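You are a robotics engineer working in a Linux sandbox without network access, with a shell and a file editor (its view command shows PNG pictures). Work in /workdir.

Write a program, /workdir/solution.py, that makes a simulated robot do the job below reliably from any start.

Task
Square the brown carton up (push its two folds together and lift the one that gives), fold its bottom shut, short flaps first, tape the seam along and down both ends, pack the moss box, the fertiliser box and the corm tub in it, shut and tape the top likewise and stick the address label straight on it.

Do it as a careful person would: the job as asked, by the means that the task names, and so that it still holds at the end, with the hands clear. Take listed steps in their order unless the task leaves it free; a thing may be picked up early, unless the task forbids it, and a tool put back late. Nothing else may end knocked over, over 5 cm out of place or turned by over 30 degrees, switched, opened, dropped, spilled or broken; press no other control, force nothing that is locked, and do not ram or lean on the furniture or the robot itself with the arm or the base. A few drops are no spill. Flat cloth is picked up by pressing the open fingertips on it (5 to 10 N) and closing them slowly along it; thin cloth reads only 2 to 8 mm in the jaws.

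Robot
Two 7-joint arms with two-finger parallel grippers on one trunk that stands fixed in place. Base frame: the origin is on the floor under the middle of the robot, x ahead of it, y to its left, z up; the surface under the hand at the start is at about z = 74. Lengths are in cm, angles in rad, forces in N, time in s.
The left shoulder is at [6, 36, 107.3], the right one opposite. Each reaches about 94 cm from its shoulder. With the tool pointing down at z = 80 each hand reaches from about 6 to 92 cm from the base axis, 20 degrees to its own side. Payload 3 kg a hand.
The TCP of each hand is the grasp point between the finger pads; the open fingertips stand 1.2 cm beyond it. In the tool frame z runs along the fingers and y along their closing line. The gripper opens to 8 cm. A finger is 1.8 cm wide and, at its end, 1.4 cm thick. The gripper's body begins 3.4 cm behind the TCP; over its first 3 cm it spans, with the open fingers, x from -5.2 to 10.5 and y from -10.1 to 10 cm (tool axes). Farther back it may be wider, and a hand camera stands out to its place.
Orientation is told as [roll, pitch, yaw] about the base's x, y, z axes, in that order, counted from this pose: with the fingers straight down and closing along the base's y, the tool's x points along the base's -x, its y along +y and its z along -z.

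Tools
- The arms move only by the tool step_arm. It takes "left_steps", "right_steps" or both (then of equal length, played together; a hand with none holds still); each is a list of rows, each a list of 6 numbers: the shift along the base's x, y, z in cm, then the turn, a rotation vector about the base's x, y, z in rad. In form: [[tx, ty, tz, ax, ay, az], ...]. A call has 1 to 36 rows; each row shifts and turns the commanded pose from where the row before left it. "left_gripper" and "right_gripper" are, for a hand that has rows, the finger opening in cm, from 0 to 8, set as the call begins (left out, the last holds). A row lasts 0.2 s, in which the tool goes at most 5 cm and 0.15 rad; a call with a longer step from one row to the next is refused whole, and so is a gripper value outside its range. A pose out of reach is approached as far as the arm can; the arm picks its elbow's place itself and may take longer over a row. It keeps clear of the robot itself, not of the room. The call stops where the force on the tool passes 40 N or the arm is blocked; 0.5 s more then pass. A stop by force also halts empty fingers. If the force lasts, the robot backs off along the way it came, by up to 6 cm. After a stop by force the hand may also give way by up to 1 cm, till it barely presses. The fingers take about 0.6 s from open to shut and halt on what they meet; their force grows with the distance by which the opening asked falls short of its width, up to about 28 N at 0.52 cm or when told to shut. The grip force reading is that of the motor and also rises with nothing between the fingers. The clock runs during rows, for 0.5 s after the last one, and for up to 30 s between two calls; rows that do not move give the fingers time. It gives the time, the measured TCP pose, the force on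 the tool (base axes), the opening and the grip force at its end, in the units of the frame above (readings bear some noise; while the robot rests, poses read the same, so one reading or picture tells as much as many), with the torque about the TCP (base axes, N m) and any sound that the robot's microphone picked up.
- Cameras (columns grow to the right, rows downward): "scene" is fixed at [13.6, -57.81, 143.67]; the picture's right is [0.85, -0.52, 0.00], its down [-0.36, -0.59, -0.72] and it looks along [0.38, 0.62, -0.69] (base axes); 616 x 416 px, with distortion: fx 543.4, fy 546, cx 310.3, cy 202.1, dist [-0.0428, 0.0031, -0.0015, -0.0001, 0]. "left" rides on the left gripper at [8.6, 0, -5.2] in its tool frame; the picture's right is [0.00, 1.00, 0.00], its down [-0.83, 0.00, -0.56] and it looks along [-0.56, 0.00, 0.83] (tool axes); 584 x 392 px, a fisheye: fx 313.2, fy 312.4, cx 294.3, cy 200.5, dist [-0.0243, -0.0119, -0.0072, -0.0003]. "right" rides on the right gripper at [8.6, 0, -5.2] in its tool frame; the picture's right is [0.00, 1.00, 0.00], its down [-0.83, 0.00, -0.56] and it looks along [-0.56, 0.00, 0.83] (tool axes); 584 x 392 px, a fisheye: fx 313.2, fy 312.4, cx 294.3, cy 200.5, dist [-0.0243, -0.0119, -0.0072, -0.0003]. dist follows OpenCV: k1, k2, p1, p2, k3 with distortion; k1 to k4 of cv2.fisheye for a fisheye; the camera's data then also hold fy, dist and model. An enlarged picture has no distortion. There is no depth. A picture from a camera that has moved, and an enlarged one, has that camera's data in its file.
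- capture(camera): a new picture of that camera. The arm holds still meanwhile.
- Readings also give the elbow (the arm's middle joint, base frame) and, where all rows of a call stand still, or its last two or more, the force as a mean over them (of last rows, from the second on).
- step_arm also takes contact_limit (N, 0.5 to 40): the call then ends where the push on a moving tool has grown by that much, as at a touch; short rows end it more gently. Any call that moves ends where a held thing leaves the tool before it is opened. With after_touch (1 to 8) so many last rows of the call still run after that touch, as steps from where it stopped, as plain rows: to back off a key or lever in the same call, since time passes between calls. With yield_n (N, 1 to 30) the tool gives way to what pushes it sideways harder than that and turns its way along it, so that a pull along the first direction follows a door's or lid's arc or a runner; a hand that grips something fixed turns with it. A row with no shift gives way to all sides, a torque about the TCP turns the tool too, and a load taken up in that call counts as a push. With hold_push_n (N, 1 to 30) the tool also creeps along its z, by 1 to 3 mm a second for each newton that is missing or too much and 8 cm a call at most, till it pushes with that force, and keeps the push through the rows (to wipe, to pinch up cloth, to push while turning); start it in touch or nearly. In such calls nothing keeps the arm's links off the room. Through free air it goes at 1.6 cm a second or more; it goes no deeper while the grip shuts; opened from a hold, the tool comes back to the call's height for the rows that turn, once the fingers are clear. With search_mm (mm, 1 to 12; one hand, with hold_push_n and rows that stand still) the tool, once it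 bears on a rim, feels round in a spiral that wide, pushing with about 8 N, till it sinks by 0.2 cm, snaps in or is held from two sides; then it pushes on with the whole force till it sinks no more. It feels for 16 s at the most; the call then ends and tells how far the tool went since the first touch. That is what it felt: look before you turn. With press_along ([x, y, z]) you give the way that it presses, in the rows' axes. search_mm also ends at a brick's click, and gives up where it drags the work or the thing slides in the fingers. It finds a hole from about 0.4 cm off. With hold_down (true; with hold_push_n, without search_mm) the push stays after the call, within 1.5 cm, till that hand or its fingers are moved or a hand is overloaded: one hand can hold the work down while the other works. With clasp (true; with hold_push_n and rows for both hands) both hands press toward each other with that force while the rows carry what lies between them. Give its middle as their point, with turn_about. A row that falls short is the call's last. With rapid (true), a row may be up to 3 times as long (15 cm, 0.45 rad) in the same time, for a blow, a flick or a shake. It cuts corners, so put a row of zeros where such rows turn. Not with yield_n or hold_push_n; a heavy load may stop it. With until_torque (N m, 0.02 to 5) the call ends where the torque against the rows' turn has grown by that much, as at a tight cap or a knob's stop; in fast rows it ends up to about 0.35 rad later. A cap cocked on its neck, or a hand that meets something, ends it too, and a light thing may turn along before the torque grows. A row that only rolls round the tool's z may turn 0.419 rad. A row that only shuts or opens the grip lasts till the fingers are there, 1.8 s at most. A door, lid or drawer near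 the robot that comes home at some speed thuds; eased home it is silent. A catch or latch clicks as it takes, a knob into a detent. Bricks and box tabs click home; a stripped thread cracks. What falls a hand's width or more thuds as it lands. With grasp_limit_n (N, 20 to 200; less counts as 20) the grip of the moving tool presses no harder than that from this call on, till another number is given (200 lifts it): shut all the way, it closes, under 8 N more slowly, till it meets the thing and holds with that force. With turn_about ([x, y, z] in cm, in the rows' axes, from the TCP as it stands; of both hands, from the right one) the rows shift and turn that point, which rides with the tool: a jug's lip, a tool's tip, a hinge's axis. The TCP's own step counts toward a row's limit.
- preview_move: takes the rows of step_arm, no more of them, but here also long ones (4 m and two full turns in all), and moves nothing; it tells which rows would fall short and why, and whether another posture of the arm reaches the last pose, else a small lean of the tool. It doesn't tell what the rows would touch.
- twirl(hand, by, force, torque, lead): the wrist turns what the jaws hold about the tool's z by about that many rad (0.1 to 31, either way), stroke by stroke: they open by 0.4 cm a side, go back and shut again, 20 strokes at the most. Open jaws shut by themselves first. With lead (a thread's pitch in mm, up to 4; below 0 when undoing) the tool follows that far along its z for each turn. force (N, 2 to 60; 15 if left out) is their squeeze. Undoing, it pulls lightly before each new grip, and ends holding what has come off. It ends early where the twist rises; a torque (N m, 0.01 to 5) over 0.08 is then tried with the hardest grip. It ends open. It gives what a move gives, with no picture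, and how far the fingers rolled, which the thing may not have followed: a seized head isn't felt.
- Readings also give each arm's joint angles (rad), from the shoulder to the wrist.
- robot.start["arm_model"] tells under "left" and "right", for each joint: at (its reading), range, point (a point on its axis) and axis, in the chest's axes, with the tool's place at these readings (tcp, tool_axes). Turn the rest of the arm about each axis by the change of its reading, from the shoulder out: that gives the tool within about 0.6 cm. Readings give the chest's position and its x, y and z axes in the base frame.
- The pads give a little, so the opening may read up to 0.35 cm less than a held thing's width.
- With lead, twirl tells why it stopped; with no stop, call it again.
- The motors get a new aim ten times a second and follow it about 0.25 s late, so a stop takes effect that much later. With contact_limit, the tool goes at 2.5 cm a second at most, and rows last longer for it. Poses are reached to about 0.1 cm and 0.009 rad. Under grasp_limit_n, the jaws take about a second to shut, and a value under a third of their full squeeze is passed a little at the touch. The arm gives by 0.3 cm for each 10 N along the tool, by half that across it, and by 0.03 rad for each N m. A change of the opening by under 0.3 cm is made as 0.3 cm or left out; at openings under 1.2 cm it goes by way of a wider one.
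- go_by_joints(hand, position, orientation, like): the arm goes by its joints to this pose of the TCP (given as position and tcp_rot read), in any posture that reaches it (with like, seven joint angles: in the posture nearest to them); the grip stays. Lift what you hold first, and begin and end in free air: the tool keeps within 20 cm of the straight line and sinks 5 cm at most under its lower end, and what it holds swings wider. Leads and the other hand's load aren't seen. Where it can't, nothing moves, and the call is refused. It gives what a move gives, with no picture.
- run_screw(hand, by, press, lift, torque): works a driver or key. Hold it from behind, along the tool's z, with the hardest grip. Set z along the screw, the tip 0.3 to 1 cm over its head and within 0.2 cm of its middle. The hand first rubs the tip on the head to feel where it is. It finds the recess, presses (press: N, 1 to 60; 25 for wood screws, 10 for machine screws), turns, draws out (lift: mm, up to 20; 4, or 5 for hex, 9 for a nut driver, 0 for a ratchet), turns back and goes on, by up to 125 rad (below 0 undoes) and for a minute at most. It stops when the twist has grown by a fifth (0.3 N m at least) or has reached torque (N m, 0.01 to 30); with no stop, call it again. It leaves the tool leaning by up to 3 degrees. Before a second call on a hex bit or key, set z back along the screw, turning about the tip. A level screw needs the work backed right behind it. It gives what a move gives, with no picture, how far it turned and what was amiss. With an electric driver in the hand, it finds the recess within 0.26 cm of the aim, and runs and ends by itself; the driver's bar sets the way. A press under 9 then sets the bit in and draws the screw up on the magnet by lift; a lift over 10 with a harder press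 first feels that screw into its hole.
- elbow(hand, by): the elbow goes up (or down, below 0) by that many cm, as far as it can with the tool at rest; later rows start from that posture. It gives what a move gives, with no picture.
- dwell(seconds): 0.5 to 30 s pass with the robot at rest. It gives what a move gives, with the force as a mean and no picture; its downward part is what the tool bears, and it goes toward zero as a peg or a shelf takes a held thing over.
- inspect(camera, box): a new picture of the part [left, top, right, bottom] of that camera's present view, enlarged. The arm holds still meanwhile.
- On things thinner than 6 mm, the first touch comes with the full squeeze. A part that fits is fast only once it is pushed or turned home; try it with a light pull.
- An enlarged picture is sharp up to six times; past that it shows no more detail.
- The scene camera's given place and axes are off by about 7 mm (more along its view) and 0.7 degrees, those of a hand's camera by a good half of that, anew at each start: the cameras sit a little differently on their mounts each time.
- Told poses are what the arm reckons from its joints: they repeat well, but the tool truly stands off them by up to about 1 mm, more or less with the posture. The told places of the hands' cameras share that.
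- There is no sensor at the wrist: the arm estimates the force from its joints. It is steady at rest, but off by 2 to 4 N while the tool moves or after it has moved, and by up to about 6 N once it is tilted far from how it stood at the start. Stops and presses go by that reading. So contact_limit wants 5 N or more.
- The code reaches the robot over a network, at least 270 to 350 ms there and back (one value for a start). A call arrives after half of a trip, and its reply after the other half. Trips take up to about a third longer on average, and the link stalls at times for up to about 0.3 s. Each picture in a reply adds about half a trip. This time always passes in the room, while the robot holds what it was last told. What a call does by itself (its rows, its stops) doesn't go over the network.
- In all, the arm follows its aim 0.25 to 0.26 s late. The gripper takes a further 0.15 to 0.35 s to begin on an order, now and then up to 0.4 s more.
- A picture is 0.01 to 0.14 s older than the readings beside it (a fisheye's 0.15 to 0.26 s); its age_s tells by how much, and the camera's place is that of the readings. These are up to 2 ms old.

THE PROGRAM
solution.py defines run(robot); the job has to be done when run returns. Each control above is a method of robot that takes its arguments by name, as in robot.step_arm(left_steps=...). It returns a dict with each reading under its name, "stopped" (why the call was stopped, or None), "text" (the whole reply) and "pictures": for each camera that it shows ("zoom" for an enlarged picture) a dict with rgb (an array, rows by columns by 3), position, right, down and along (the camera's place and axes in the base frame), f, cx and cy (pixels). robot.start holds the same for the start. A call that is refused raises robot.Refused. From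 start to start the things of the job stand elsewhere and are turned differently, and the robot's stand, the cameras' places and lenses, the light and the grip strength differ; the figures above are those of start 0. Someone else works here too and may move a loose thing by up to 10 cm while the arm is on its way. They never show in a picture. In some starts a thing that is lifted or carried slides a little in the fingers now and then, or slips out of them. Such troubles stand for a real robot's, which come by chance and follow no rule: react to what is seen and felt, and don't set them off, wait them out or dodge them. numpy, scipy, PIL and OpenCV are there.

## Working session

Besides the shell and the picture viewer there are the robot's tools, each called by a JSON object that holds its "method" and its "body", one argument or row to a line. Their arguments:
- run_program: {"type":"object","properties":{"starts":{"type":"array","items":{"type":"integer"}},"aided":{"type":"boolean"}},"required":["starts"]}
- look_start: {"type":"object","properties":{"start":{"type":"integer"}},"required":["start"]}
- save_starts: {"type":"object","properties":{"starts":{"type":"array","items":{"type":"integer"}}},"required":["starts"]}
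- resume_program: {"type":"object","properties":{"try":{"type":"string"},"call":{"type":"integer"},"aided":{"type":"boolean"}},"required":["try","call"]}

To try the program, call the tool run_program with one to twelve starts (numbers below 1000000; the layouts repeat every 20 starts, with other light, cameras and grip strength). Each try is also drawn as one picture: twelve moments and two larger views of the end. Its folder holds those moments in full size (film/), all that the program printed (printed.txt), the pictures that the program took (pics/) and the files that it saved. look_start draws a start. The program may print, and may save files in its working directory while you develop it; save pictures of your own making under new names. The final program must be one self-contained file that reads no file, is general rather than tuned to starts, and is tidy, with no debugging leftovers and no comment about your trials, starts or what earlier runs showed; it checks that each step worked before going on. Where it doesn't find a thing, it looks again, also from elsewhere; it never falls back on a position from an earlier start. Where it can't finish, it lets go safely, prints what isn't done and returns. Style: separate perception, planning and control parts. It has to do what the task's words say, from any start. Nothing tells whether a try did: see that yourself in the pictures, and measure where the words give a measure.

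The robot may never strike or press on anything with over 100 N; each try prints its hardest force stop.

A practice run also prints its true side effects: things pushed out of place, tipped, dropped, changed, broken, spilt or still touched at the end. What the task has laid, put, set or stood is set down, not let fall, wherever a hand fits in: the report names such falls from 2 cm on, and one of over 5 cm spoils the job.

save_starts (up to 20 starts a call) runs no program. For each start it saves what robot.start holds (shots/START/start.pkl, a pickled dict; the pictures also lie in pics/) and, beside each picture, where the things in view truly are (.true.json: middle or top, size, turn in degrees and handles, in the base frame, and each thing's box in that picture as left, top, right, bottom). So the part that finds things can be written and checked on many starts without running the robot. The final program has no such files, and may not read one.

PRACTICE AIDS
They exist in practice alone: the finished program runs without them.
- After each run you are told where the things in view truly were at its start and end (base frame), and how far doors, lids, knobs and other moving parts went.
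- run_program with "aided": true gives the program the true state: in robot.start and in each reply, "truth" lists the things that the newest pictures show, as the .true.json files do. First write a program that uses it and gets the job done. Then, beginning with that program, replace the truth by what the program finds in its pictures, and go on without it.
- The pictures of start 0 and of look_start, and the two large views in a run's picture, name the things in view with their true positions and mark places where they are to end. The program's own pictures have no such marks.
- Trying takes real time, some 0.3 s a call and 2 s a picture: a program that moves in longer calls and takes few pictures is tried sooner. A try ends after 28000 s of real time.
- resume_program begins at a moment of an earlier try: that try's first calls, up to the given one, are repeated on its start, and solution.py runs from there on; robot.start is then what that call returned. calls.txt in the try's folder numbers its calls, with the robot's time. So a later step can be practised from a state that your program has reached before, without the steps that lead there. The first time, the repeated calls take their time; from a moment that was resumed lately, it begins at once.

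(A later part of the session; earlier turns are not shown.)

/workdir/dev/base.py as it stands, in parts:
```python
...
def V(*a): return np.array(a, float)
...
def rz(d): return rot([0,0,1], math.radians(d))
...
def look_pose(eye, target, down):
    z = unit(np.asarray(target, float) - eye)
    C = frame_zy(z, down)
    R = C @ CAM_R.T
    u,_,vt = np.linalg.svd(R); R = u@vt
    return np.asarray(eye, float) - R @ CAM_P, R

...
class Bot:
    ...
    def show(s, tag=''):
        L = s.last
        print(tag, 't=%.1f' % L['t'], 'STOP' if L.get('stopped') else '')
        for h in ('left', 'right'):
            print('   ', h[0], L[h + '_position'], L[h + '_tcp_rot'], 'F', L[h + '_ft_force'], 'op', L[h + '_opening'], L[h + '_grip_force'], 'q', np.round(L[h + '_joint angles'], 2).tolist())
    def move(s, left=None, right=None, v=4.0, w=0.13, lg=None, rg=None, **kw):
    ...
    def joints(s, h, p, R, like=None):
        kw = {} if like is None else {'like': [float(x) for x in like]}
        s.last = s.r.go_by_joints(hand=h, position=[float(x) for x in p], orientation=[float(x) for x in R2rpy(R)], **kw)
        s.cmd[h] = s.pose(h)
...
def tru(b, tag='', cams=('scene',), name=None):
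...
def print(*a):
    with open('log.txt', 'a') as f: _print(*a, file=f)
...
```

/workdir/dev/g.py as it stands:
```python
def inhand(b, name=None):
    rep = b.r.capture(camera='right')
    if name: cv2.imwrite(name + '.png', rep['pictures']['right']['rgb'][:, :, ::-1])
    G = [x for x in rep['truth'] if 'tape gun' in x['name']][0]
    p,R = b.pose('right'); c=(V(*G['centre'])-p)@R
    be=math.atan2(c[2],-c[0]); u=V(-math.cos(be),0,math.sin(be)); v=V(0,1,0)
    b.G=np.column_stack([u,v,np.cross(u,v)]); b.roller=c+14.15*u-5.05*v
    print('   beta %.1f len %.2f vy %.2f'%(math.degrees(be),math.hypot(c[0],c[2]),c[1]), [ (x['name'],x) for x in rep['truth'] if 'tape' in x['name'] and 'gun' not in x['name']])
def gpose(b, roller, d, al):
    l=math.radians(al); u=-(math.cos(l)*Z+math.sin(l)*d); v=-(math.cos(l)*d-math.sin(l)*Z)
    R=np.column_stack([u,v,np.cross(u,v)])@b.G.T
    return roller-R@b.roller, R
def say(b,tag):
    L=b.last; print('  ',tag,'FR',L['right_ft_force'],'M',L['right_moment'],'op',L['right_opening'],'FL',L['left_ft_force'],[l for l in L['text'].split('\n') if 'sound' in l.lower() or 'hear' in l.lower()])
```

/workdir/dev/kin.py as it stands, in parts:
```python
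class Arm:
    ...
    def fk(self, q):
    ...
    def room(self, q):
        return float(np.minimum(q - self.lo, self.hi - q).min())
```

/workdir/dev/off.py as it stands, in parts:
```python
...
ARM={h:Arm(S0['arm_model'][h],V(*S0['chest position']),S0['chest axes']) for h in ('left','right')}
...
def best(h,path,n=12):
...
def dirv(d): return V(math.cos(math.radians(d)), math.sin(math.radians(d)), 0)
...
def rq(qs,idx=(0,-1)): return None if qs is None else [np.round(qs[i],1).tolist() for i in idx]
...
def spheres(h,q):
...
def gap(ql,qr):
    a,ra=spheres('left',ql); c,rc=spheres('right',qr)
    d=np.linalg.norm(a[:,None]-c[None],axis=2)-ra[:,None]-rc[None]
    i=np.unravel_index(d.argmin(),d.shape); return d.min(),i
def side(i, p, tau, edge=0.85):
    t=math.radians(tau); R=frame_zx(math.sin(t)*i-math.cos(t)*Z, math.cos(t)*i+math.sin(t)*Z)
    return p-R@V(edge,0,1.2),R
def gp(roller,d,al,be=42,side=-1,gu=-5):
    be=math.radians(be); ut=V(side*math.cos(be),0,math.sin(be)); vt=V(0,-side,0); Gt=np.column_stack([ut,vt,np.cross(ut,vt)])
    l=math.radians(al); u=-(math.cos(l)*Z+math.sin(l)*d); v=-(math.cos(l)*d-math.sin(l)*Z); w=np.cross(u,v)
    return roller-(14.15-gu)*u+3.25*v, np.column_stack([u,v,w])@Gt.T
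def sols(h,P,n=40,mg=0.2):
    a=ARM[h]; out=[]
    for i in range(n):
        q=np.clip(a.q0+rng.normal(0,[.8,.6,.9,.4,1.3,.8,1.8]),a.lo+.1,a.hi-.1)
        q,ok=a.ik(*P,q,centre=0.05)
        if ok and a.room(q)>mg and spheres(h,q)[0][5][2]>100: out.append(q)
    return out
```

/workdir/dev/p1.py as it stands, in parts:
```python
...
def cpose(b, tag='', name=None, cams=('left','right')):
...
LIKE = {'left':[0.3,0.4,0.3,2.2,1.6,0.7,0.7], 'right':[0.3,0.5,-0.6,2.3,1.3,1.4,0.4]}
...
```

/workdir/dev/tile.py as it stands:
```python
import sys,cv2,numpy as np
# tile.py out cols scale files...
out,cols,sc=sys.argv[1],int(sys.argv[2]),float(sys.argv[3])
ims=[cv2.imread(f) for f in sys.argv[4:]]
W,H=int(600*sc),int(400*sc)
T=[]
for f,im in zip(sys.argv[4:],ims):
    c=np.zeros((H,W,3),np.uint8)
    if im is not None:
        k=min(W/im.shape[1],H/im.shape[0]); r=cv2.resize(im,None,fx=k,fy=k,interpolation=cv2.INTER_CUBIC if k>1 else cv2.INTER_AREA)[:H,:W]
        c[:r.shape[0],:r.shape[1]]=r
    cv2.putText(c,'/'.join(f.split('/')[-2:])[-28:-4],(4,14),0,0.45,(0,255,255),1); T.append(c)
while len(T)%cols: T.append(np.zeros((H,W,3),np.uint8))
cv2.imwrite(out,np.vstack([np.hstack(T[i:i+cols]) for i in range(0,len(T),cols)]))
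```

```bash
cd /workdir; ./lg 3 0.9 z3 z-0.4 s-4 s0 s8 up
```

```text
   beta 73.9 len 13.19 vy 1.67 []
   beta 74.3 len 13.13 vy 1.59 []
   z3 FR [3.2, -0.2, 1.8] M [-0.17, -0.15, -0.06] op 2.21 FL [-0.9, 0.5, -0.5] []
##  C[44.7, -19.6, 85.1] y-83.0 t90 BBF=61 BW=90.9 FBF=53.5 FTF=1.8 LBF=87.4 LW=89.1 RBF=87.9 RW=89.1  FL [-0.9, 0.5, -0.5] FR [3.2, -0.2, 1.8]
   z1 FR [2.2, -2.1, 1.9] M [0.05, -0.02, -0.1] op 2.21 FL [-0.8, 0.4, -0.3] []
##  C[44.6, -19.6, 85.1] y-83.0 t90 BBF=79.4 BW=90.9 FBF=73.6 FTF=2 LBF=88.7 LW=89.1 RBF=89 RW=89.1  FL [-0.8, 0.4, -0.3] FR [2.2, -2.1, 1.9]
   z0.3 FR [1.7, -0.7, 4.0] M [-0.08, -0.39, -0.09] op 2.21 FL [-0.7, 0.4, -0.4] []
##  C[44.6, -19.6, 85.1] y-83.0 t90 BBF=85.4 BW=90.9 FBF=79.9 FTF=2 LBF=89.2 LW=89.1 RBF=89.4 RW=89.1  FL [-0.7, 0.4, -0.4] FR [1.7, -0.7, 4.0]
   z0 FR [1.6, -0.4, 4.1] M [-0.07, -0.46, 0.04] op 2.21 FL [-0.8, 0.3, -0.3] []
##  C[44.6, -19.6, 85.1] y-83.0 t90 BBF=87.4 BW=90.9 FBF=81.8 FTF=2 LBF=89.4 LW=89.1 RBF=89.5 RW=89.1  FL [-0.8, 0.3, -0.3] FR [1.6, -0.4, 4.1]
   z-0.2 FR [2.7, -1.6, 3.8] M [0.04, -0.23, 0.04] op 2.21 FL [-0.8, 0.4, -0.3] []
##  C[44.6, -19.6, 85.1] y-83.0 t90 BBF=89.1 BW=90.9 FBF=83.4 FTF=2 LBF=89.6 LW=89.1 RBF=89.6 RW=89.1  FL [-0.8, 0.4, -0.3] FR [2.7, -1.6, 3.8]
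   z-0.4 FR [2.3, -0.7, 7.0] M [-0.03, -0.22, -0.03] op 2.21 FL [-0.8, 0.3, -0.4] []
##  C[44.6, -19.6, 85.1] y-83.0 t90 BBF=90.4 BW=90.9 FBF=84.5 FTF=2 LBF=90 LW=89.1 RBF=90 RW=89.1  FL [-0.8, 0.3, -0.4] FR [2.3, -0.7, 7.0]
   beta 71.3 len 13.22 vy 1.62 []
   s-4 FR [0.8, 0.6, 4.5] M [0.25, -0.18, 0.0] op 2.21 FL [0.8, 0.1, -0.5] []
##  C[44.6, -19.6, 85.1] y-83.0 t90 BBF=90.4 BW=90.9 FBF=84.5 FTF=2 LBF=90 LW=89.1 RBF=90 RW=89.1  FL [0.8, 0.1, -0.5] FR [0.8, 0.6, 4.5]
   s0 FR [2.7, 2.3, 4.1] M [0.04, 0.03, 0.02] op 2.21 FL [0.8, 0.2, -0.7] []
##  C[44.6, -19.6, 85.1] y-83.0 t90 BBF=90.4 BW=90.9 FBF=84.5 FTF=2 LBF=90 LW=89.1 RBF=90 RW=89.1  FL [0.8, 0.2, -0.7] FR [2.7, 2.3, 4.1]
   s4 FR [3.1, 2.1, 4.6] M [0.28, 0.11, 0.06] op 2.21 FL [0.7, 0.3, -0.8] []
##  C[44.6, -19.6, 85.1] y-83.0 t90 BBF=90.4 BW=90.9 FBF=84.5 FTF=2 LBF=90 LW=89.1 RBF=90 RW=89.1  FL [0.7, 0.3, -0.8] FR [3.1, 2.1, 4.6]
   s8 FR [2.0, 1.8, 4.3] M [0.22, -0.06, 0.01] op 2.21 FL [0.3, 0.2, -0.5] []
##  C[44.6, -19.6, 85.1] y-83.0 t90 BBF=90.4 BW=90.9 FBF=84.5 FTF=2 LBF=90 LW=89.1 RBF=90 RW=89.1  FL [0.3, 0.2, -0.5] FR [2.0, 1.8, 4.3]
   beta 67.9 len 13.19 vy 1.78 []
t: 253.6
left_position: [39.36, -2.49, 99.64]
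left_tcp_rot: [-3.121, 1.524, -0.906]
left_ft_force: [0.3, 0.2, -0.5]
left_moment: [0.21, -0.05, 0.22]
left_opening: 7.03
left_grip_force: 0.0
left_joint angles: [-0.525, -1.278, 1.74, 2.744, -2.861, 1.087, 1.162]
left_elbow: [-16.41, 13.61, 115.09]
right_position: [52.53, -26.91, 118.6]
right_tcp_rot: [0.143, 0.318, 0.15]
right_ft_force: [2.0, 1.8, 4.3]
right_moment: [0.22, -0.06, 0.01]
right_opening: 2.21
right_grip_force: 23.2
right_joint angles: [0.03, -0.066, 0.098, 1.812, 0.143, 1.714, -0.005]
right_elbow: [12.11, -35.0, 139.38]
right joints allow a turn about the tool's z of: [1.92, -3.665]
chest position: [-0.0, 0.01, 107.3]
chest axes: [[1.0, 0.0, 0.0], [0.0, 1.0, -0.0001], [0.0, 0.0001, 1.0]]
   up FR [0.1, -2.0, -4.6] M [-0.16, 0.1, -0.15] op 2.21 FL [0.7, 0.5, -0.8] []
##  C[44.6, -19.6, 85.1] y-83.0 t90 BBF=53 BW=90.9 FBF=49.2 FTF=2 LBF=87.1 LW=89.1 RBF=87.4 RW=89.1  FL [0.7, 0.5, -0.8] FR [0.1, -2.0, -4.6][ WARN:0@0.008] global loadsave.cpp:275 findDecoder imread_('z3.png'): can't open/read file: check file path/integrity
[ WARN:0@0.008] global loadsave.cpp:275 findDecoder imread_('z-0.4.png'): can't open/read file: check file path/integrity
[ WARN:0@0.008] global loadsave.cpp:275 findDecoder imread_('s-4.png'): can't open/read file: check file path/integrity
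[ WARN:0@0.008] global loadsave.cpp:275 findDecoder imread_('s0.png'): can't open/read file: check file path/integrity
[ WARN:0@0.008] global loadsave.cpp:275 findDecoder imread_('s8.png'): can't open/read file: check file path/integrity
[ WARN:0@0.008] global loadsave.cpp:275 findDecoder imread_('up.png'): can't open/read file: check file path/integrity
```

View /tmp/a.png

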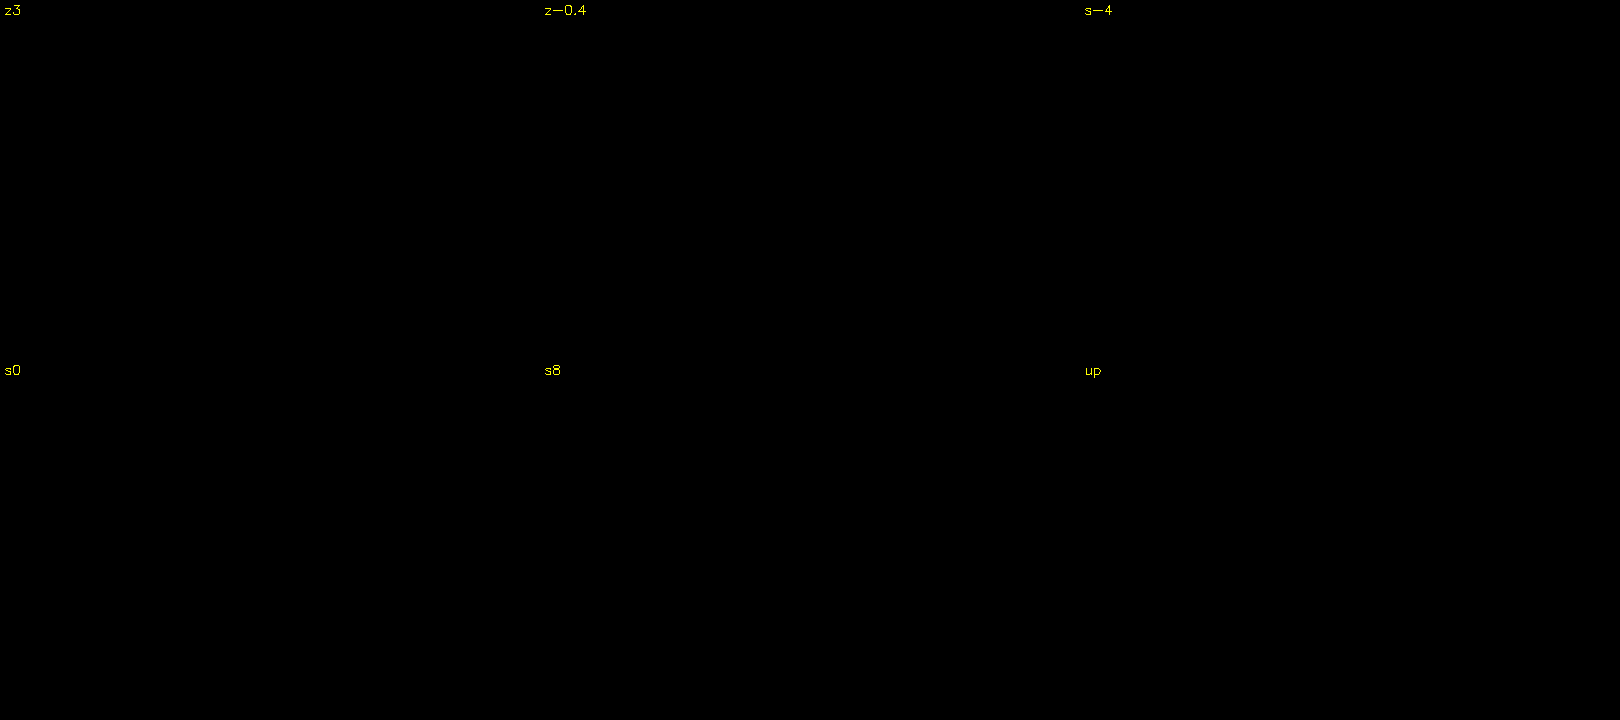

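```bash
cd /workdir; cat > pv <<'E'
#!/bin/bash
cd $(/workdir/last); c=$1; s=$2; shift; shift; python3 /workdir/dev/tile.py /tmp/a.png $c $s $(for f in "$@"; do ls ./$f.png ./${f}_left.png ./${f}_right.png ./${f}_scene.png 2>/dev/null; done)
E
chmod +x pv; ./pv 3 0.9 z3 z-0.4 s-4 s0 s8 up
```

```text
(no output)
```

View /tmp/a.png

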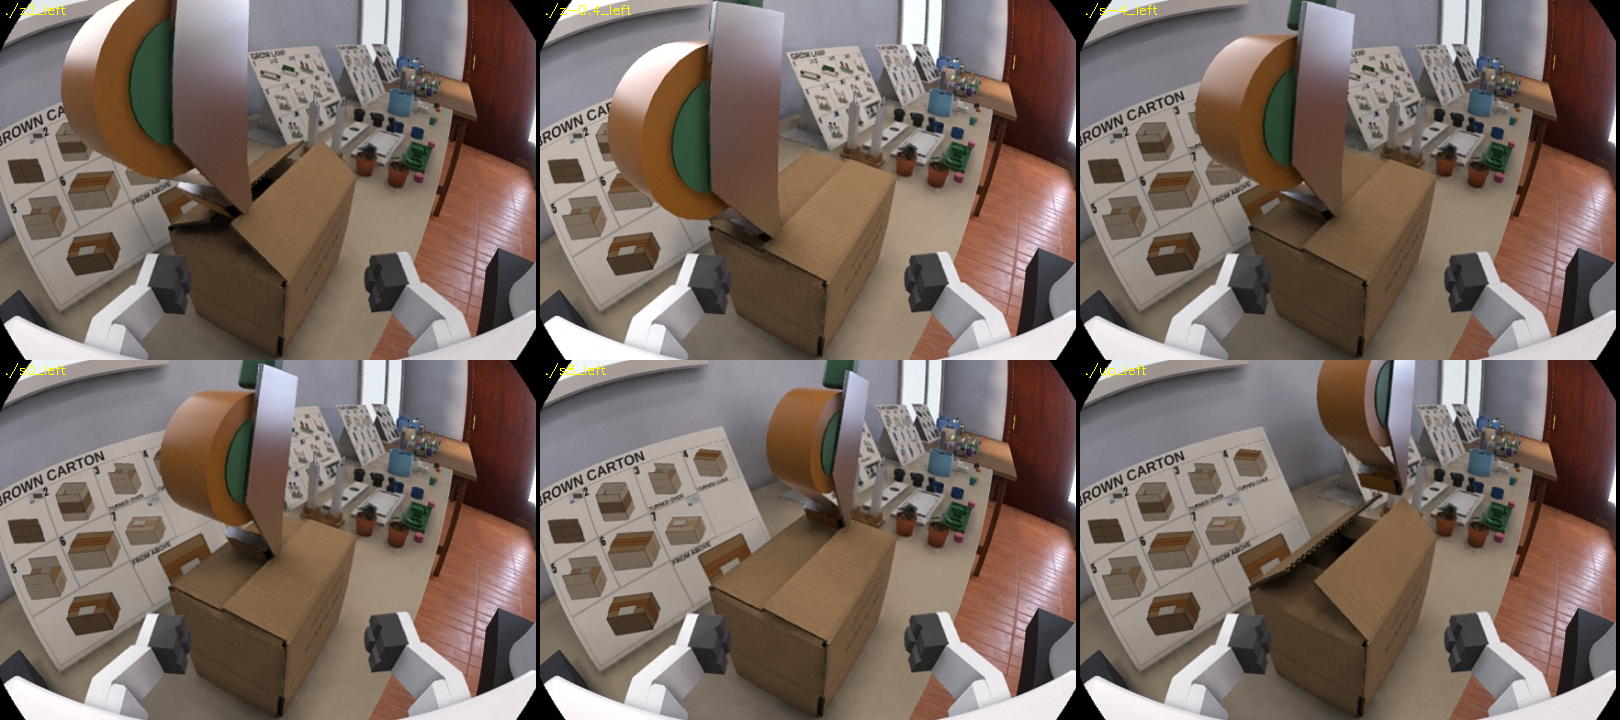

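```bash
cd /workdir; cat > /tmp/t.py <<'E'
exec(open('/workdir/dev/off.py').read())
m=V(51.75,-19,85.1); e=dirv(-84); top=m+4.9*Z
for be in (74,90):
  path=[gp(top+s*e+z*Z,e,al,be=be,gu=-13) for s,z,al in ((-11.6,-4.5,0),(-11.6,0,0),(-10,1.2,5),(-5,1.2,7),(0,1.2,7))]
  r=best('right',path); print(be,round(r[0],2),rq(r[1]))
  for az in (-30,-45,-60):
    for tau in (45,55,65):
      P=side(dirv(az),top+6*e,tau,edge=-0.85)
      ss=sols('left',P,n=20)
      if not ss: print(az,tau,None); continue
      gs=[min(gap(q,qr)[0] for qr in r[1][:4]) for q in ss]; k=int(np.argmax(gs))
      p,R,pts,ax=ARM['left'].fk(ss[k]); sp,ra=spheres('left',ss[k])
      # distance to gun capsule
      dg=min(np.linalg.norm(sp-(top-11.6*e-5.8*e+z*Z),axis=1).__sub__(ra).min()-6 for z in (6.5,12))
      print(az,tau,round(gs[k],1),'gun',round(dg,1),np.round(ss[k],1),round(ARM['left'].room(ss[k]),2))
E
python3 /tmp/t.py
```

```text
74 1.22 [[-0.3, 0.2, 1.0, 1.7, -0.0, 1.5, 0.6], [-0.6, -0.1, 0.9, 1.8, 0.2, 1.7, 0.1]]
-30 45 9.2 gun 5.2 [-1.2 -1.5  1.8  1.7  1.7  0.6 -3.4] 0.2
-30 55 12.4 gun 4.7 [-1.6 -1.   2.5  1.2  2.6 -0.3  1.3] 0.23
-30 65 4.3 gun 2.9 [ 1.2  0.7 -0.3  1.6 -2.2  0.3 -0.5] 0.68
-45 45 5.5 gun -0.2 [ 1.2  0.7 -0.3  1.8 -0.1 -0.1 -2.8] 0.43
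-45 55 8.8 gun 3.9 [-1.3 -1.1  2.1  1.6  2.2  0.3  1.8] 0.26
-45 65 13.2 gun 4.0 [-1.1 -1.5  1.8  1.7  2.6  0.4  1.8] 0.22
-60 45 3.3 gun 1.1 [-1.5 -0.9  2.4  1.6  1.8  0.4  1.8] 0.31
-60 55 6.8 gun -0.9 [-1.2 -1.4  1.8  1.8  2.4  0.8  1.8] 0.29
-60 65 11.4 gun -1.4 [-1.3 -1.2  2.   1.8  2.7  0.7  1.4] 0.2
90 1.01 [[-1.0, -0.6, 1.4, 1.9, 0.6, 1.4, 0.1], [-0.9, -0.5, 1.0, 2.0, 0.6, 1.5, -0.2]]
-30 45 3.6 gun -0.7 [-1.8 -0.8  2.6  1.8 -0.6  0.  -2. ] 0.3
-30 55 9.1 gun 4.6 [-1.7 -1.   2.6  1.4  2.1 -0.3  1.8] 0.21
-30 65 12.5 gun 4.4 [-1.3 -1.3  2.1  1.4  2.6 -0.1  1.8] 0.29
-45 45 1.6 gun -5.5 [ 0.2  0.9  0.8  1.7 -1.8  0.4 -1.8] 0.81
-45 55 6.0 gun 3.9 [ 1.5  0.9 -0.6  1.5  2.5  0.   1.2] 0.38
-45 65 10.3 gun 4.0 [-1.2 -1.4  1.9  1.7  2.7  0.4  1.7] 0.2
-60 45 1.1 gun 1.1 [ 0.9  0.7  0.1  1.7  1.2 -0.   1.9] 0.22
-60 55 4.4 gun -0.9 [-1.4 -1.   2.2  1.7  2.3  0.5  1.4] 0.6
-60 65 9.0 gun -1.4 [-1.3 -1.2  2.   1.8  2.7  0.7  1.3] 0.21
```

```bash
cd /workdir; cat > dev/r2.py <<'E'
def run(robot):
    try: main(Bot(robot), robot)
    except Abort: pass
def main(b, robot):
    m=V(51.75,-19,85.1); e=dirv(-84); top=m+4.9*Z
    p,R=b.cmd['right']; b.move(right=(p+12*Z,R))
    L=lambda z,s=6: side(dirv(-40),top+s*e+z*Z,48,edge=-0.85)
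    b.joints('left',*L(12),like=[-1.3,-1.1,2.1,1.6,2.2,0.3,1.8]); b.show()
    b.move(left=L(5),lg=7.5); b.move(left=L(0.5),v=0.5); b.move(left=L(-0.3),v=0.2); say(b,'held'); m,_,_=cpose(b,'held',cams=('left',),name='held'); top=m+4.9*Z
    inhand(b)
    P=lambda s,z,al=0: gpose(b,top+s*e+z*Z,e,al)
    b.move(right=[P(-8,10),P(-14,8)],v=3); inhand(b); b.move(right=P(-13,-4),v=2); b.show()
    for s in (-12,-11.6,-11.3,-11.0):
        b.move(right=P(s,-4),v=0.2); say(b,'s%g'%s); 
    tru(b,'',cams=('right','scene'),name='wall')
    for z in (-2,0):
        b.move(right=P(-11.0,z),v=0.4); say(b,'z%g'%z)
    b.move(right=[P(-10.38-0.65*math.cos(a),0.65*math.sin(a)) for a in (0.4,0.8,1.2,1.57)],v=0.2); say(b,'corner'); tru(b,'',cams=('right','scene'),name='corner')
    b.move(right=P(-6,0.7),v=0.4); say(b,'top'); tru(b,'',cams=('right','scene'),name='top'); inhand(b)
    p,R=b.cmd['left']; b.move(left=[(p+3*Z,R),(p+V(-14,3,8),R)],v=2)
    b.joints('left',*look_pose(V(40,5,104),top+V(0,0,2),-Z)); tru(b,'',cams=('left',),name='look')
E
./mk dev/base.py dev/p1.py dev/g.py dev/r2.py
```

```text
(no output)
```

{"method": "resume_program", "body": {
  "try": "022_start16",
  "call": 110,
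  "aided": true
}}

```text
start 16: the program ran to its end; ended at 241 s after 13 calls; force stops 1, the hardest at 40 N; side effects: carton back bottom is still touched; carton front bottom is still touched; cp gun is still touched; picture: runs/024_start16/film.png
truly, at the start (base frame, cm): brown carton middle [46.3, -8.7, 74.2], turned -107.0 degrees; moss box middle [50.7, 20.8, 76.0], turned -178.0 degrees; brown carton inside top [42.5, -7.5, 80.8], turned -107.0 degrees; fertiliser box middle [50.4, 8.2, 75.5], turned 41.0 degrees; corm tub middle [40.1, 19.6, 76.6], turned 119.0 degrees; address label middle [63.3, 18.0, 81.5], turned -85.0 degrees; brown carton back top flap middle [50.1, -23.4, 75.0], turned to 0.0 degrees (shut 90.0, open 0.0); brown carton right top flap middle [48.7, -26.6, 74.4], turned to -0.0 degrees (shut 90.0, open 0.0); brown carton back wall middle [42.6, -21.1, 75.0], turned to 178.0 degrees (shut 90.0, open 0.0); label feeder middle [67.2, 18.3, 77.7], turned -85.0 degrees; brown carton front top flap middle [53.9, -11.0, 74.2], turned to 0.0 degrees (shut 90.0, open 0.0); brown carton right wall middle [41.5, -24.5, 74.4], turned to 2.0 degrees (shut 90.0, open 0.0); brown carton left top flap middle [54.5, -7.5, 74.8], turned to 0.0 degrees (shut 90.0, open 0.0); green tape gun middle [51.8, -42.9, 76.9], turned 2.0 degrees; brown carton left wall middle [47.3, -5.3, 74.8], turned to 2.0 degrees (shut 90.0, open 0.0); brown carton back bottom flap middle [35.0, -18.8, 75.0], turned to 0.0 degrees (shut 90.0, open 0.0)
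truly, at the end (base frame, cm): brown carton middle [44.9, -19.7, 85.1], turned -84.0 degrees; moss box middle [50.7, 20.8, 76.0], turned -178.0 degrees; fertiliser box middle [56.1, 6.1, 75.5], turned 39.0 degrees; corm tub middle [40.1, 19.6, 76.6], turned 119.0 degrees; address label middle [63.3, 18.0, 81.5], turned -85.0 degrees; brown carton right bottom flap middle [52.3, -25.9, 89.3], turned to 89.5 degrees (shut 90.0, open 0.0); brown carton right wall middle [52.6, -29.2, 85.1], turned to 89.6 degrees (shut 90.0, open 0.0); brown carton back bottom flap middle [54.9, -18.7, 89.9], turned to 87.3 degrees (shut 90.0, open 0.0); brown carton front bottom flap middle [48.1, -19.4, 90.2], turned to 81.4 degrees (shut 90.0, open 0.0); brown carton back wall middle [58.2, -18.4, 85.1], turned to 90.4 degrees (shut 90.0, open 0.0); brown carton left bottom flap middle [50.8, -12.2, 89.4], turned to 89.4 degrees (shut 90.0, open 0.0); brown carton right top flap middle [52.6, -29.2, 77.6], turned to -0.0 degrees (shut 90.0, open 0.0); green tape gun middle [51.4, -3.3, 110.7], turned -58.0 degrees; brown carton front top flap middle [45.0, -19.7, 77.3], turned to 1.7 degrees (shut 90.0, open 0.0); brown carton left wall middle [50.5, -8.9, 85.1], turned to 89.6 degrees (shut 90.0, open 0.0); brown carton left top flap middle [50.5, -8.9, 77.7], turned to 0.0 degrees (shut 90.0, open 0.0)
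truly, parts that move: brown carton back top flap turns from 90 (shut) to 0 (open) degrees: 0 at the start, -1.1 to 1.8 on the way, -1.1 at the end; brown carton right top flap turns from 90 (shut) to 0 (open) degrees: -0 at the start, -0 to -0 on the way, -0 at the end; brown carton back wall turns from 90 (shut) to 0 (open) degrees: 178 at the start, 90.4 to 178 on the way, 90.4 at the end; brown carton front top flap turns from 90 (shut) to 0 (open) degrees: 0 at the start, -0.1 to 3.2 on the way, 1.7 at the end; brown carton right wall turns from 90 (shut) to 0 (open) degrees: 2 at the start, 2 to 89.6 on the way, 89.6 at the end; brown carton left top flap turns from 90 (shut) to 0 (open) degrees: 0 at the start, 0 to 0 on the way, 0 at the end; brown carton left wall turns from 90 (shut) to 0 (open) degrees: 2 at the start, 2 to 89.6 on the way, 89.6 at the end; brown carton back bottom flap turns from 90 (shut) to 0 (open) degrees: 0 at the start, 0 to 87.9 on the way, 87.3 at the end
```

```bash
cd /workdir; ./lg; ./pv 3 0.8 held wall top look stop
```

```text
 t=225.7 
    l [52.1, -24.74, 103.41] [-0.004, 0.841, 2.438] F [0.0, -1.5, -0.1] op 7.03 0.1 q [1.0, 0.78, 0.06, 1.05, 2.58, -0.57, 0.69]
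    r [52.4, -44.3, 125.8] [0.0, -0.004, 0.035] F [0.9, -0.7, -3.4] op 2.19 22.8 q [-0.09, -0.27, -0.07, 1.89, -0.02, 1.52, -0.2]
   held FR [-0.1, -1.0, -3.9] M [0.05, 0.01, -0.19] op 2.19 FL [1.3, -0.5, 10.7] []
## held C[44.7, -19.6, 85.1] y-84.0 t90 BBF=82.7 BTF=-1.1 BW=90.9 FBF=84.7 FTF=3.2 LBF=89.3 RBF=89.2 RW=89.1  FL [1.3, -0.5, 10.7] FR [-0.1, -1.0, -3.9]
   m [ 51.35 -19.    85.1 ] e [ 0.1  -0.99  0.  ] t [-0. -0. -1.]
   beta 74.5 len 13.20 vy 1.67 []
   beta 66.9 len 13.64 vy -2.43 []
stopped: stopped in row 4 (right hand): the force on the tool passed its limit at 40 N (the readings are from after the stop); th
 t=239.4 STOP
    l [52.34, -25.64, 91.71] [0.098, 0.895, 2.505] F [-0.2, -1.0, 2.7] op 7.53 0.3 q [1.22, 0.86, -0.24, 1.28, 2.54, -0.2, 1.0]
    r [49.15, -0.3, 123.41] [-0.031, 0.295, 0.096] F [0.5, -1.7, 1.4] op 3.06 22.6 q [0.32, 0.22, 0.38, 1.34, 0.06, 1.85, 0.61]
## stop C[44.9, -19.7, 85.1] y-84.0 t90 BBF=87.3 BW=90.4 FBF=81.4 FTF=1.7 LBF=89.4 LW=89.6 RBF=89.5 RW=89.6  FL [-0.2, -1.0, 2.7] FR [0.5, -1.7, 1.4]
```

View /tmp/a.png

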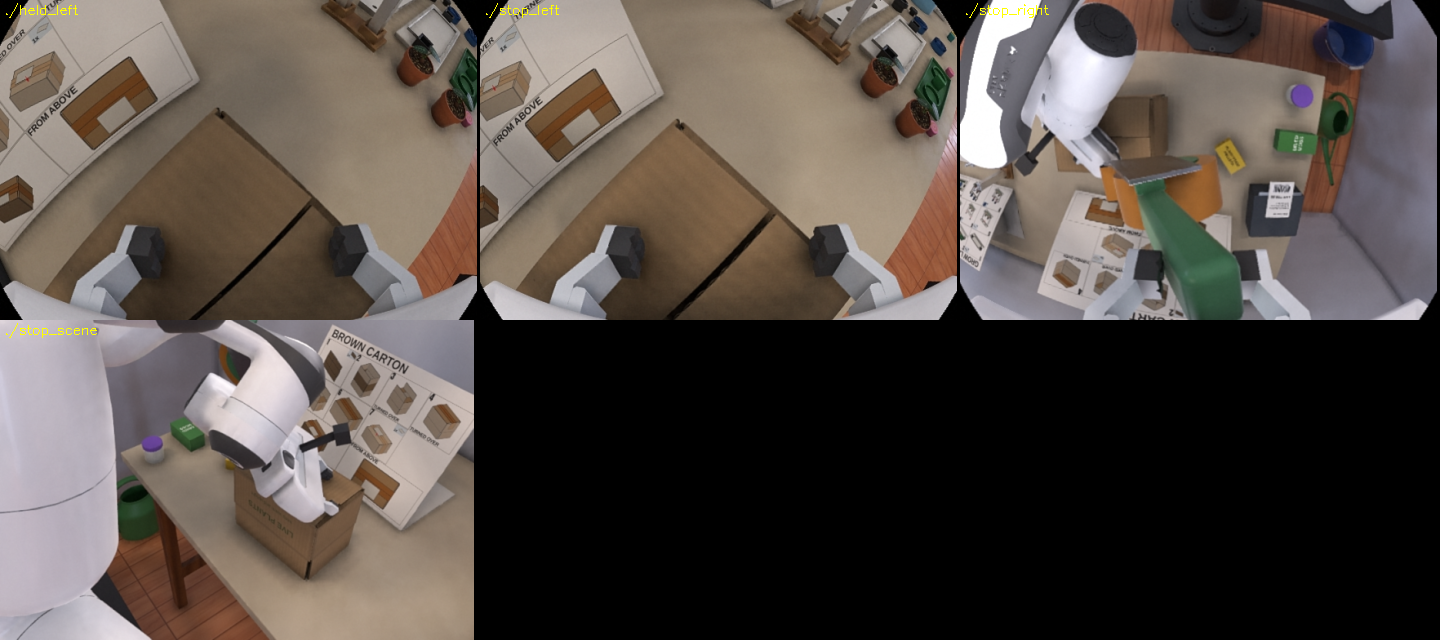

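```bash
cd /workdir; cat > dev/r2.py <<'E'
def run(robot):
    try: main(Bot(robot), robot)
    except Abort: pass
def main(b, robot):
    m=V(51.75,-19,85.1); e=dirv(-84); top=m+4.9*Z
    p,R=b.cmd['right']; b.move(right=(p+12*Z,R))
    L=lambda z,s=6: side(dirv(-35),top+s*e+z*Z,48,edge=-0.85)
    P=lambda s,z,al=0: gpose(b,top+s*e+z*Z,e,al)
    p,R=L(12); b.joints('left',p+V(-14,4,0),R,like=[0.7,0.6,0.4,1.8,-1.6,0.6,-1.2]); b.show()
    inhand(b)
    b.move(right=[P(-8,10),P(-15,10)],v=3); b.move(right=P(-15,2),v=2);  b.show()
    b.move(left=[L(8),L(5)],lg=7.5,v=2); b.move(left=L(0.5),v=0.5); b.move(left=L(-0.6),v=0.2); say(b,'held'); m,_,_=cpose(b,'held',cams=('left','right'),name='held'); top=m+4.9*Z
    inhand(b); b.move(right=P(-13,-4),v=2); b.show()
    for s in (-12,-11.6,-11.3,-11.0):
        b.move(right=P(s,-4),v=0.2); say(b,'s%g'%s); 
    tru(b,'',cams=('right','scene'),name='wall')
    for z in (-2,0):
        b.move(right=P(-11.0,z),v=0.4); say(b,'z%g'%z)
    b.move(right=[P(-10.38-0.65*math.cos(a),0.65*math.sin(a)) for a in (0.4,0.8,1.2,1.57)],v=0.2); say(b,'corner'); tru(b,'',cams=('right','scene'),name='corner')
    b.move(right=P(-8.5,0.7),v=0.4); say(b,'top'); tru(b,'',cams=('right','scene'),name='top'); inhand(b)
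    p,R=b.cmd['left']; b.move(left=[(p+2*Z,R),(p+V(-14,0,5),R)],v=2)
    b.move(right=P(-2,0.7),v=0.4); say(b,'top')
    p,R=b.cmd['left']; b.move(left=(p+V(-3,16,0),R),v=2); tru(b,'',cams=('left','right'),name='look')
E
./mk dev/base.py dev/p1.py dev/g.py dev/r2.py
```

```text
(no output)
```

{"method": "resume_program", "body": {
  "try": "022_start16",
  "call": 110,
  "aided": true
}}

```text
start 16: the program ran to its end; ended at 269 s after 32 calls; force stops 0; side effects: cp gun is still touched; picture: runs/025_start16/film.png
truly, at the start (base frame, cm): brown carton middle [46.3, -8.7, 74.2], turned -107.0 degrees; moss box middle [50.7, 20.8, 76.0], turned -178.0 degrees; brown carton inside top [42.5, -7.5, 80.8], turned -107.0 degrees; fertiliser box middle [50.4, 8.2, 75.5], turned 41.0 degrees; corm tub middle [40.1, 19.6, 76.6], turned 119.0 degrees; address label middle [63.3, 18.0, 81.5], turned -85.0 degrees; brown carton back top flap middle [50.1, -23.4, 75.0], turned to 0.0 degrees (shut 90.0, open 0.0); brown carton right top flap middle [48.7, -26.6, 74.4], turned to -0.0 degrees (shut 90.0, open 0.0); brown carton back wall middle [42.6, -21.1, 75.0], turned to 178.0 degrees (shut 90.0, open 0.0); label feeder middle [67.2, 18.3, 77.7], turned -85.0 degrees; brown carton front top flap middle [53.9, -11.0, 74.2], turned to 0.0 degrees (shut 90.0, open 0.0); brown carton right wall middle [41.5, -24.5, 74.4], turned to 2.0 degrees (shut 90.0, open 0.0); brown carton left top flap middle [54.5, -7.5, 74.8], turned to 0.0 degrees (shut 90.0, open 0.0); green tape gun middle [51.8, -42.9, 76.9], turned 2.0 degrees; brown carton left wall middle [47.3, -5.3, 74.8], turned to 2.0 degrees (shut 90.0, open 0.0); brown carton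 back bottom flap middle [35.0, -18.8, 75.0], turned to 0.0 degrees (shut 90.0, open 0.0)
truly, at the end (base frame, cm): brown carton middle [36.0, -19.3, 85.1], turned -99.0 degrees; moss box middle [50.7, 20.8, 76.0], turned -178.0 degrees; brown carton inside top [42.6, -20.3, 89.1], turned -99.0 degrees; fertiliser box middle [56.1, 6.1, 75.5], turned 39.0 degrees; corm tub middle [40.1, 19.6, 76.6], turned 119.0 degrees; address label middle [63.3, 18.0, 81.5], turned -85.0 degrees; brown carton left bottom flap middle [43.5, -13.8, 89.4], turned to 88.5 degrees (shut 90.0, open 0.0); brown carton front bottom flap middle [38.6, -19.7, 91.8], turned to 50.2 degrees (shut 90.0, open 0.0); brown carton left wall middle [44.2, -10.6, 85.1], turned to 87.0 degrees (shut 90.0, open 0.0); green tape gun middle [51.3, -13.4, 104.5], turned 8.0 degrees; brown carton back bottom flap middle [46.5, -21.6, 91.7], turned to 52.7 degrees (shut 90.0, open 0.0); brown carton right bottom flap middle [41.7, -27.4, 89.4], turned to 88.6 degrees (shut 90.0, open 0.0); brown carton front top flap middle [36.1, -19.3, 77.3], turned to 1.1 degrees (shut 90.0, open 0.0); brown carton back wall middle [49.1, -22.0, 85.1], turned to 93.0 degrees (shut 90.0, open 0.0); brown carton right wall middle [41.0, -30.7, 85.1], turned to 87.0 degrees (shut 90.0, open 0.0); brown carton back top flap middle [49.1, -22.0, 77.3], turned to 0.3 degrees (shut 90.0, open 0.0)
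truly, parts that move: brown carton back top flap turns from 90 (shut) to 0 (open) degrees: 0 at the start, -0.8 to 1.8 on the way, 0.3 at the end; brown carton right top flap turns from 90 (shut) to 0 (open) degrees: -0 at the start, -0 to -0 on the way, -0 at the end; brown carton back wall turns from 90 (shut) to 0 (open) degrees: 178 at the start, 90.9 to 178 on the way, 93 at the end; brown carton front top flap turns from 90 (shut) to 0 (open) degrees: 0 at the start, -0.1 to 2.5 on the way, 1.1 at the end; brown carton right wall turns from 90 (shut) to 0 (open) degrees: 2 at the start, 2 to 89.1 on the way, 87 at the end; brown carton left top flap turns from 90 (shut) to 0 (open) degrees: 0 at the start, 0 to 0 on the way, 0 at the end; brown carton left wall turns from 90 (shut) to 0 (open) degrees: 2 at the start, 2 to 89.1 on the way, 87 at the end; brown carton back bottom flap turns from 90 (shut) to 0 (open) degrees: 0 at the start, 0 to 90 on the way, 52.7 at the end
```

```bash
cd /workdir; ./lg; ./pv 3 0.8 wall top look stop
```

```text
 t=221.5 
    l [38.13, -20.78, 103.43] [0.001, 0.834, 2.531] F [-0.4, -0.3, -0.7] op 7.03 0.1 q [0.35, 0.23, 0.72, 2.1, -1.5, 0.43, -1.46]
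    r [52.41, -44.3, 125.8] [0.0, -0.004, 0.035] F [1.0, -1.7, -4.1] op 2.21 22.8 q [-0.09, -0.27, -0.07, 1.89, -0.02, 1.52, -0.2]
   beta 74.6 len 13.19 vy 1.68 []
 t=227.9 
    l [38.13, -20.79, 103.44] [0.006, 0.836, 2.532] F [0.2, -1.5, -1.1] op 7.03 0.1 q [0.35, 0.24, 0.72, 2.1, -1.5, 0.43, -1.45]
    r [49.68, -0.72, 119.39] [0.003, 0.267, 0.103] F [0.2, -0.9, -2.6] op 2.19 22.9 q [0.29, 0.17, 0.37, 1.52, 0.08, 1.69, 0.56]
   held FR [-0.4, -2.2, -3.6] M [0.13, -0.13, -0.08] op 2.19 FL [0.3, -1.7, 12.2] []
## held C[44.8, -19.6, 85.1] y-84.0 t90 BBF=89 BW=90.9 FBF=89.1 FTF=2.5 LBF=89.6 LW=89.1 RBF=89.6 RW=89.1  FL [0.3, -1.7, 12.2] FR [-0.4, -2.2, -3.6]
   m [ 51.45 -19.    85.1 ] e [ 0.1  -0.99  0.  ] t [-0. -0. -1.]
   beta 74.2 len 13.20 vy 1.68 []
 t=239.1 
    l [51.97, -24.86, 91.37] [0.002, 0.846, 2.531] F [1.0, -0.9, 10.3] op 7.53 0.0 q [0.44, 0.76, 0.55, 1.65, -1.82, 0.43, -1.43]
    r [49.7, -2.64, 113.41] [0.016, 0.265, 0.104] F [2.9, 2.3, -1.7] op 2.21 22.8 q [0.27, 0.12, 0.35, 1.73, 0.1, 1.52, 0.5]
   s-12 FR [3.5, 8.1, -3.7] M [0.45, 0.0, -0.31] op 2.22 FL [1.4, -0.7, 9.7] []
   s-11.6 FR [2.4, 9.3, -0.7] M [0.6, -0.21, -0.25] op 2.25 FL [1.4, -0.7, 10.0] []
   s-11.3 FR [1.6, 7.1, -2.4] M [0.75, -0.2, -0.3] op 2.28 FL [1.3, -0.8, 10.2] []
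   s-11 FR [2.6, 8.0, -1.4] M [0.69, -0.23, -0.2] op 2.33 FL [1.3, -0.9, 10.7] []
##  C[44.8, -19.6, 85.1] y-84.0 t90 BBF=89.9 BW=90.9 FBF=89.6 FTF=2.3 LBF=89.6 RBF=89.6 RW=89.1  FL [1.3, -0.9, 10.7] FR [2.6, 8.0, -1.4]
   z-2 FR [2.3, 1.5, -7.8] M [0.31, -0.05, -0.15] op 2.21 FL [0.5, -1.2, 9.1] []
   z0 FR [2.8, 0.0, -5.6] M [0.21, 0.06, -0.15] op 2.21 FL [0.8, -1.3, 10.5] []
   corner FR [1.8, 3.3, -5.4] M [0.47, -0.15, -0.32] op 2.21 FL [1.0, -1.2, 9.4] []
##  C[44.8, -19.6, 85.1] y-84.0 t90 BBF=89.6 BW=90.9 FBF=89.5 FTF=2.3 RBF=89.6 RW=89.1  FL [1.0, -1.2, 9.4] FR [1.8, 3.3, -5.4]
   top FR [3.1, 7.2, -2.0] M [0.74, -0.12, -0.21] op 2.42 FL [1.2, -1.4, 10.7] []
##  C[44.8, -19.6, 85.1] y-84.0 t90 BBF=90 BW=90.9 FBF=89.8 FTF=2.3 RBF=89.7 RW=89.1  FL [1.2, -1.4, 10.7] FR [3.1, 7.2, -2.0]
   beta 63.7 len 13.22 vy 3.22 []
   top FR [0.7, -0.7, -3.3] M [-0.14, 0.09, 0.07] op 2.19 FL [1.1, -1.7, -0.4] []
##  C[36.0, -19.3, 85.1] y-99.0 t90 BBF=52.7 BW=93 FBF=50.2 FTF=1.1 LBF=88.5 LW=87 RBF=88.6 RW=87  FL [0.3, -2.3, -0.5] FR [1.0, -0.4, -2.5]
```

View /tmp/a.png

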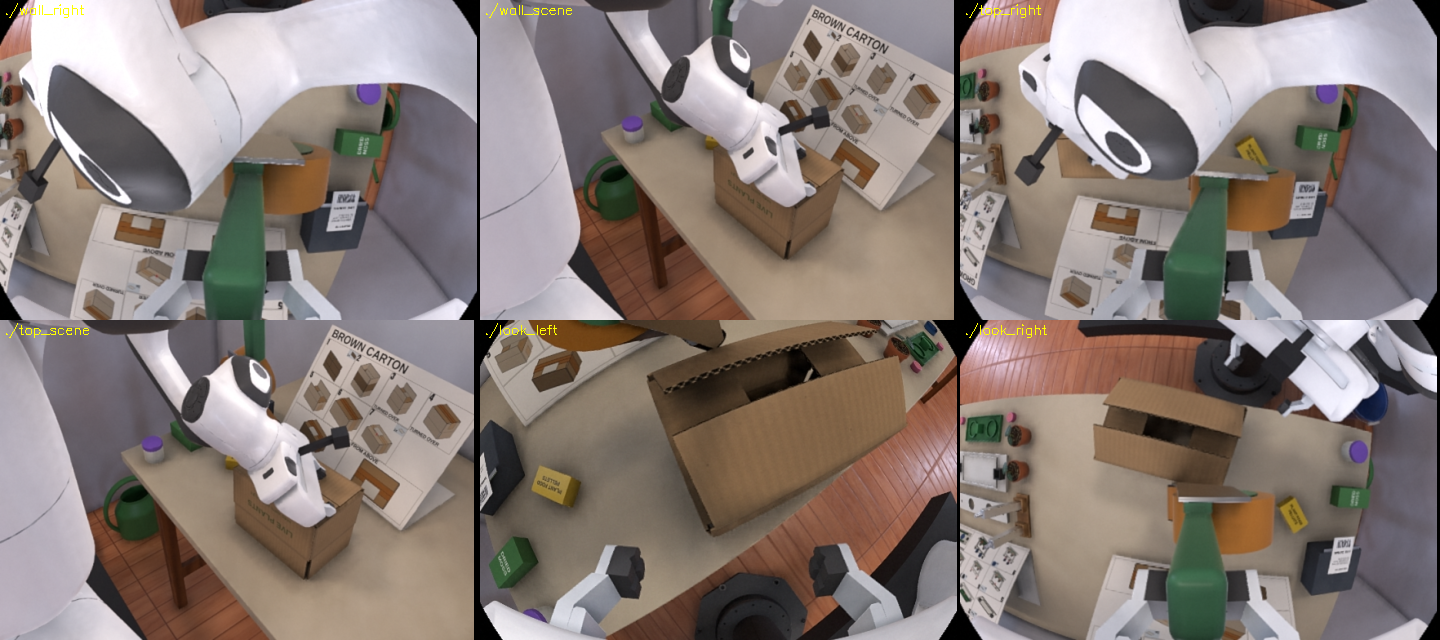

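```bash
cd /workdir
cat > dev/r2.py <<'E'
def run(robot):
    try: main(Bot(robot), robot)
    except Abort: pass
def main(b, robot):
    m=V(51.75,-19,85.1); e=dirv(-84); top=m+4.9*Z
    L=lambda z,s=-6: side(e,top+s*e+z*Z,45,edge=-0.85)
    P=lambda s,z,al=0: gpose(b,top-s*e+z*Z,-e,al)
    p,R=L(12); b.joints('left',p,R,like=LIKE['left']); b.show()
    inhand(b)
    p,R=b.cmd['right']; b.move(right=[(p+8*Z,R)]+[(p+8*Z+V(-5,0,0)*k/3,rz(60*k)@R) for k in (1,2,3)]); b.show()
    b.move(right=P(-15,2),v=2);  b.show()
    b.move(left=[L(8),L(5)],lg=5,v=2); b.move(left=L(0.5),v=0.5); b.move(left=L(-0.6),v=0.2); say(b,'held'); m,_,_=cpose(b,'held',cams=('left','right'),name='held'); top=m+4.9*Z
    inhand(b); b.move(right=P(-13,-4),v=2); b.show()
    for s in (-12,-11.6,-11.3,-11.0):
        b.move(right=P(s,-4),v=0.2); say(b,'s%g'%s); 
    tru(b,'',cams=('right','left','scene'),name='wall')
    for z in (-2,0):
        b.move(right=P(-11.0,z),v=0.4); say(b,'z%g'%z)
    b.move(right=[P(-10.38-0.65*math.cos(a),0.65*math.sin(a)) for a in (0.4,0.8,1.2,1.57)],v=0.2); say(b,'corner'); tru(b,'',cams=('right','left'),name='corner')
    b.move(right=P(-4,0.7),v=0.4); say(b,'top'); tru(b,'',cams=('right','left','scene'),name='top'); inhand(b)
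E
./mk dev/base.py dev/p1.py dev/g.py dev/r2.py
```

```text
(no output)
```

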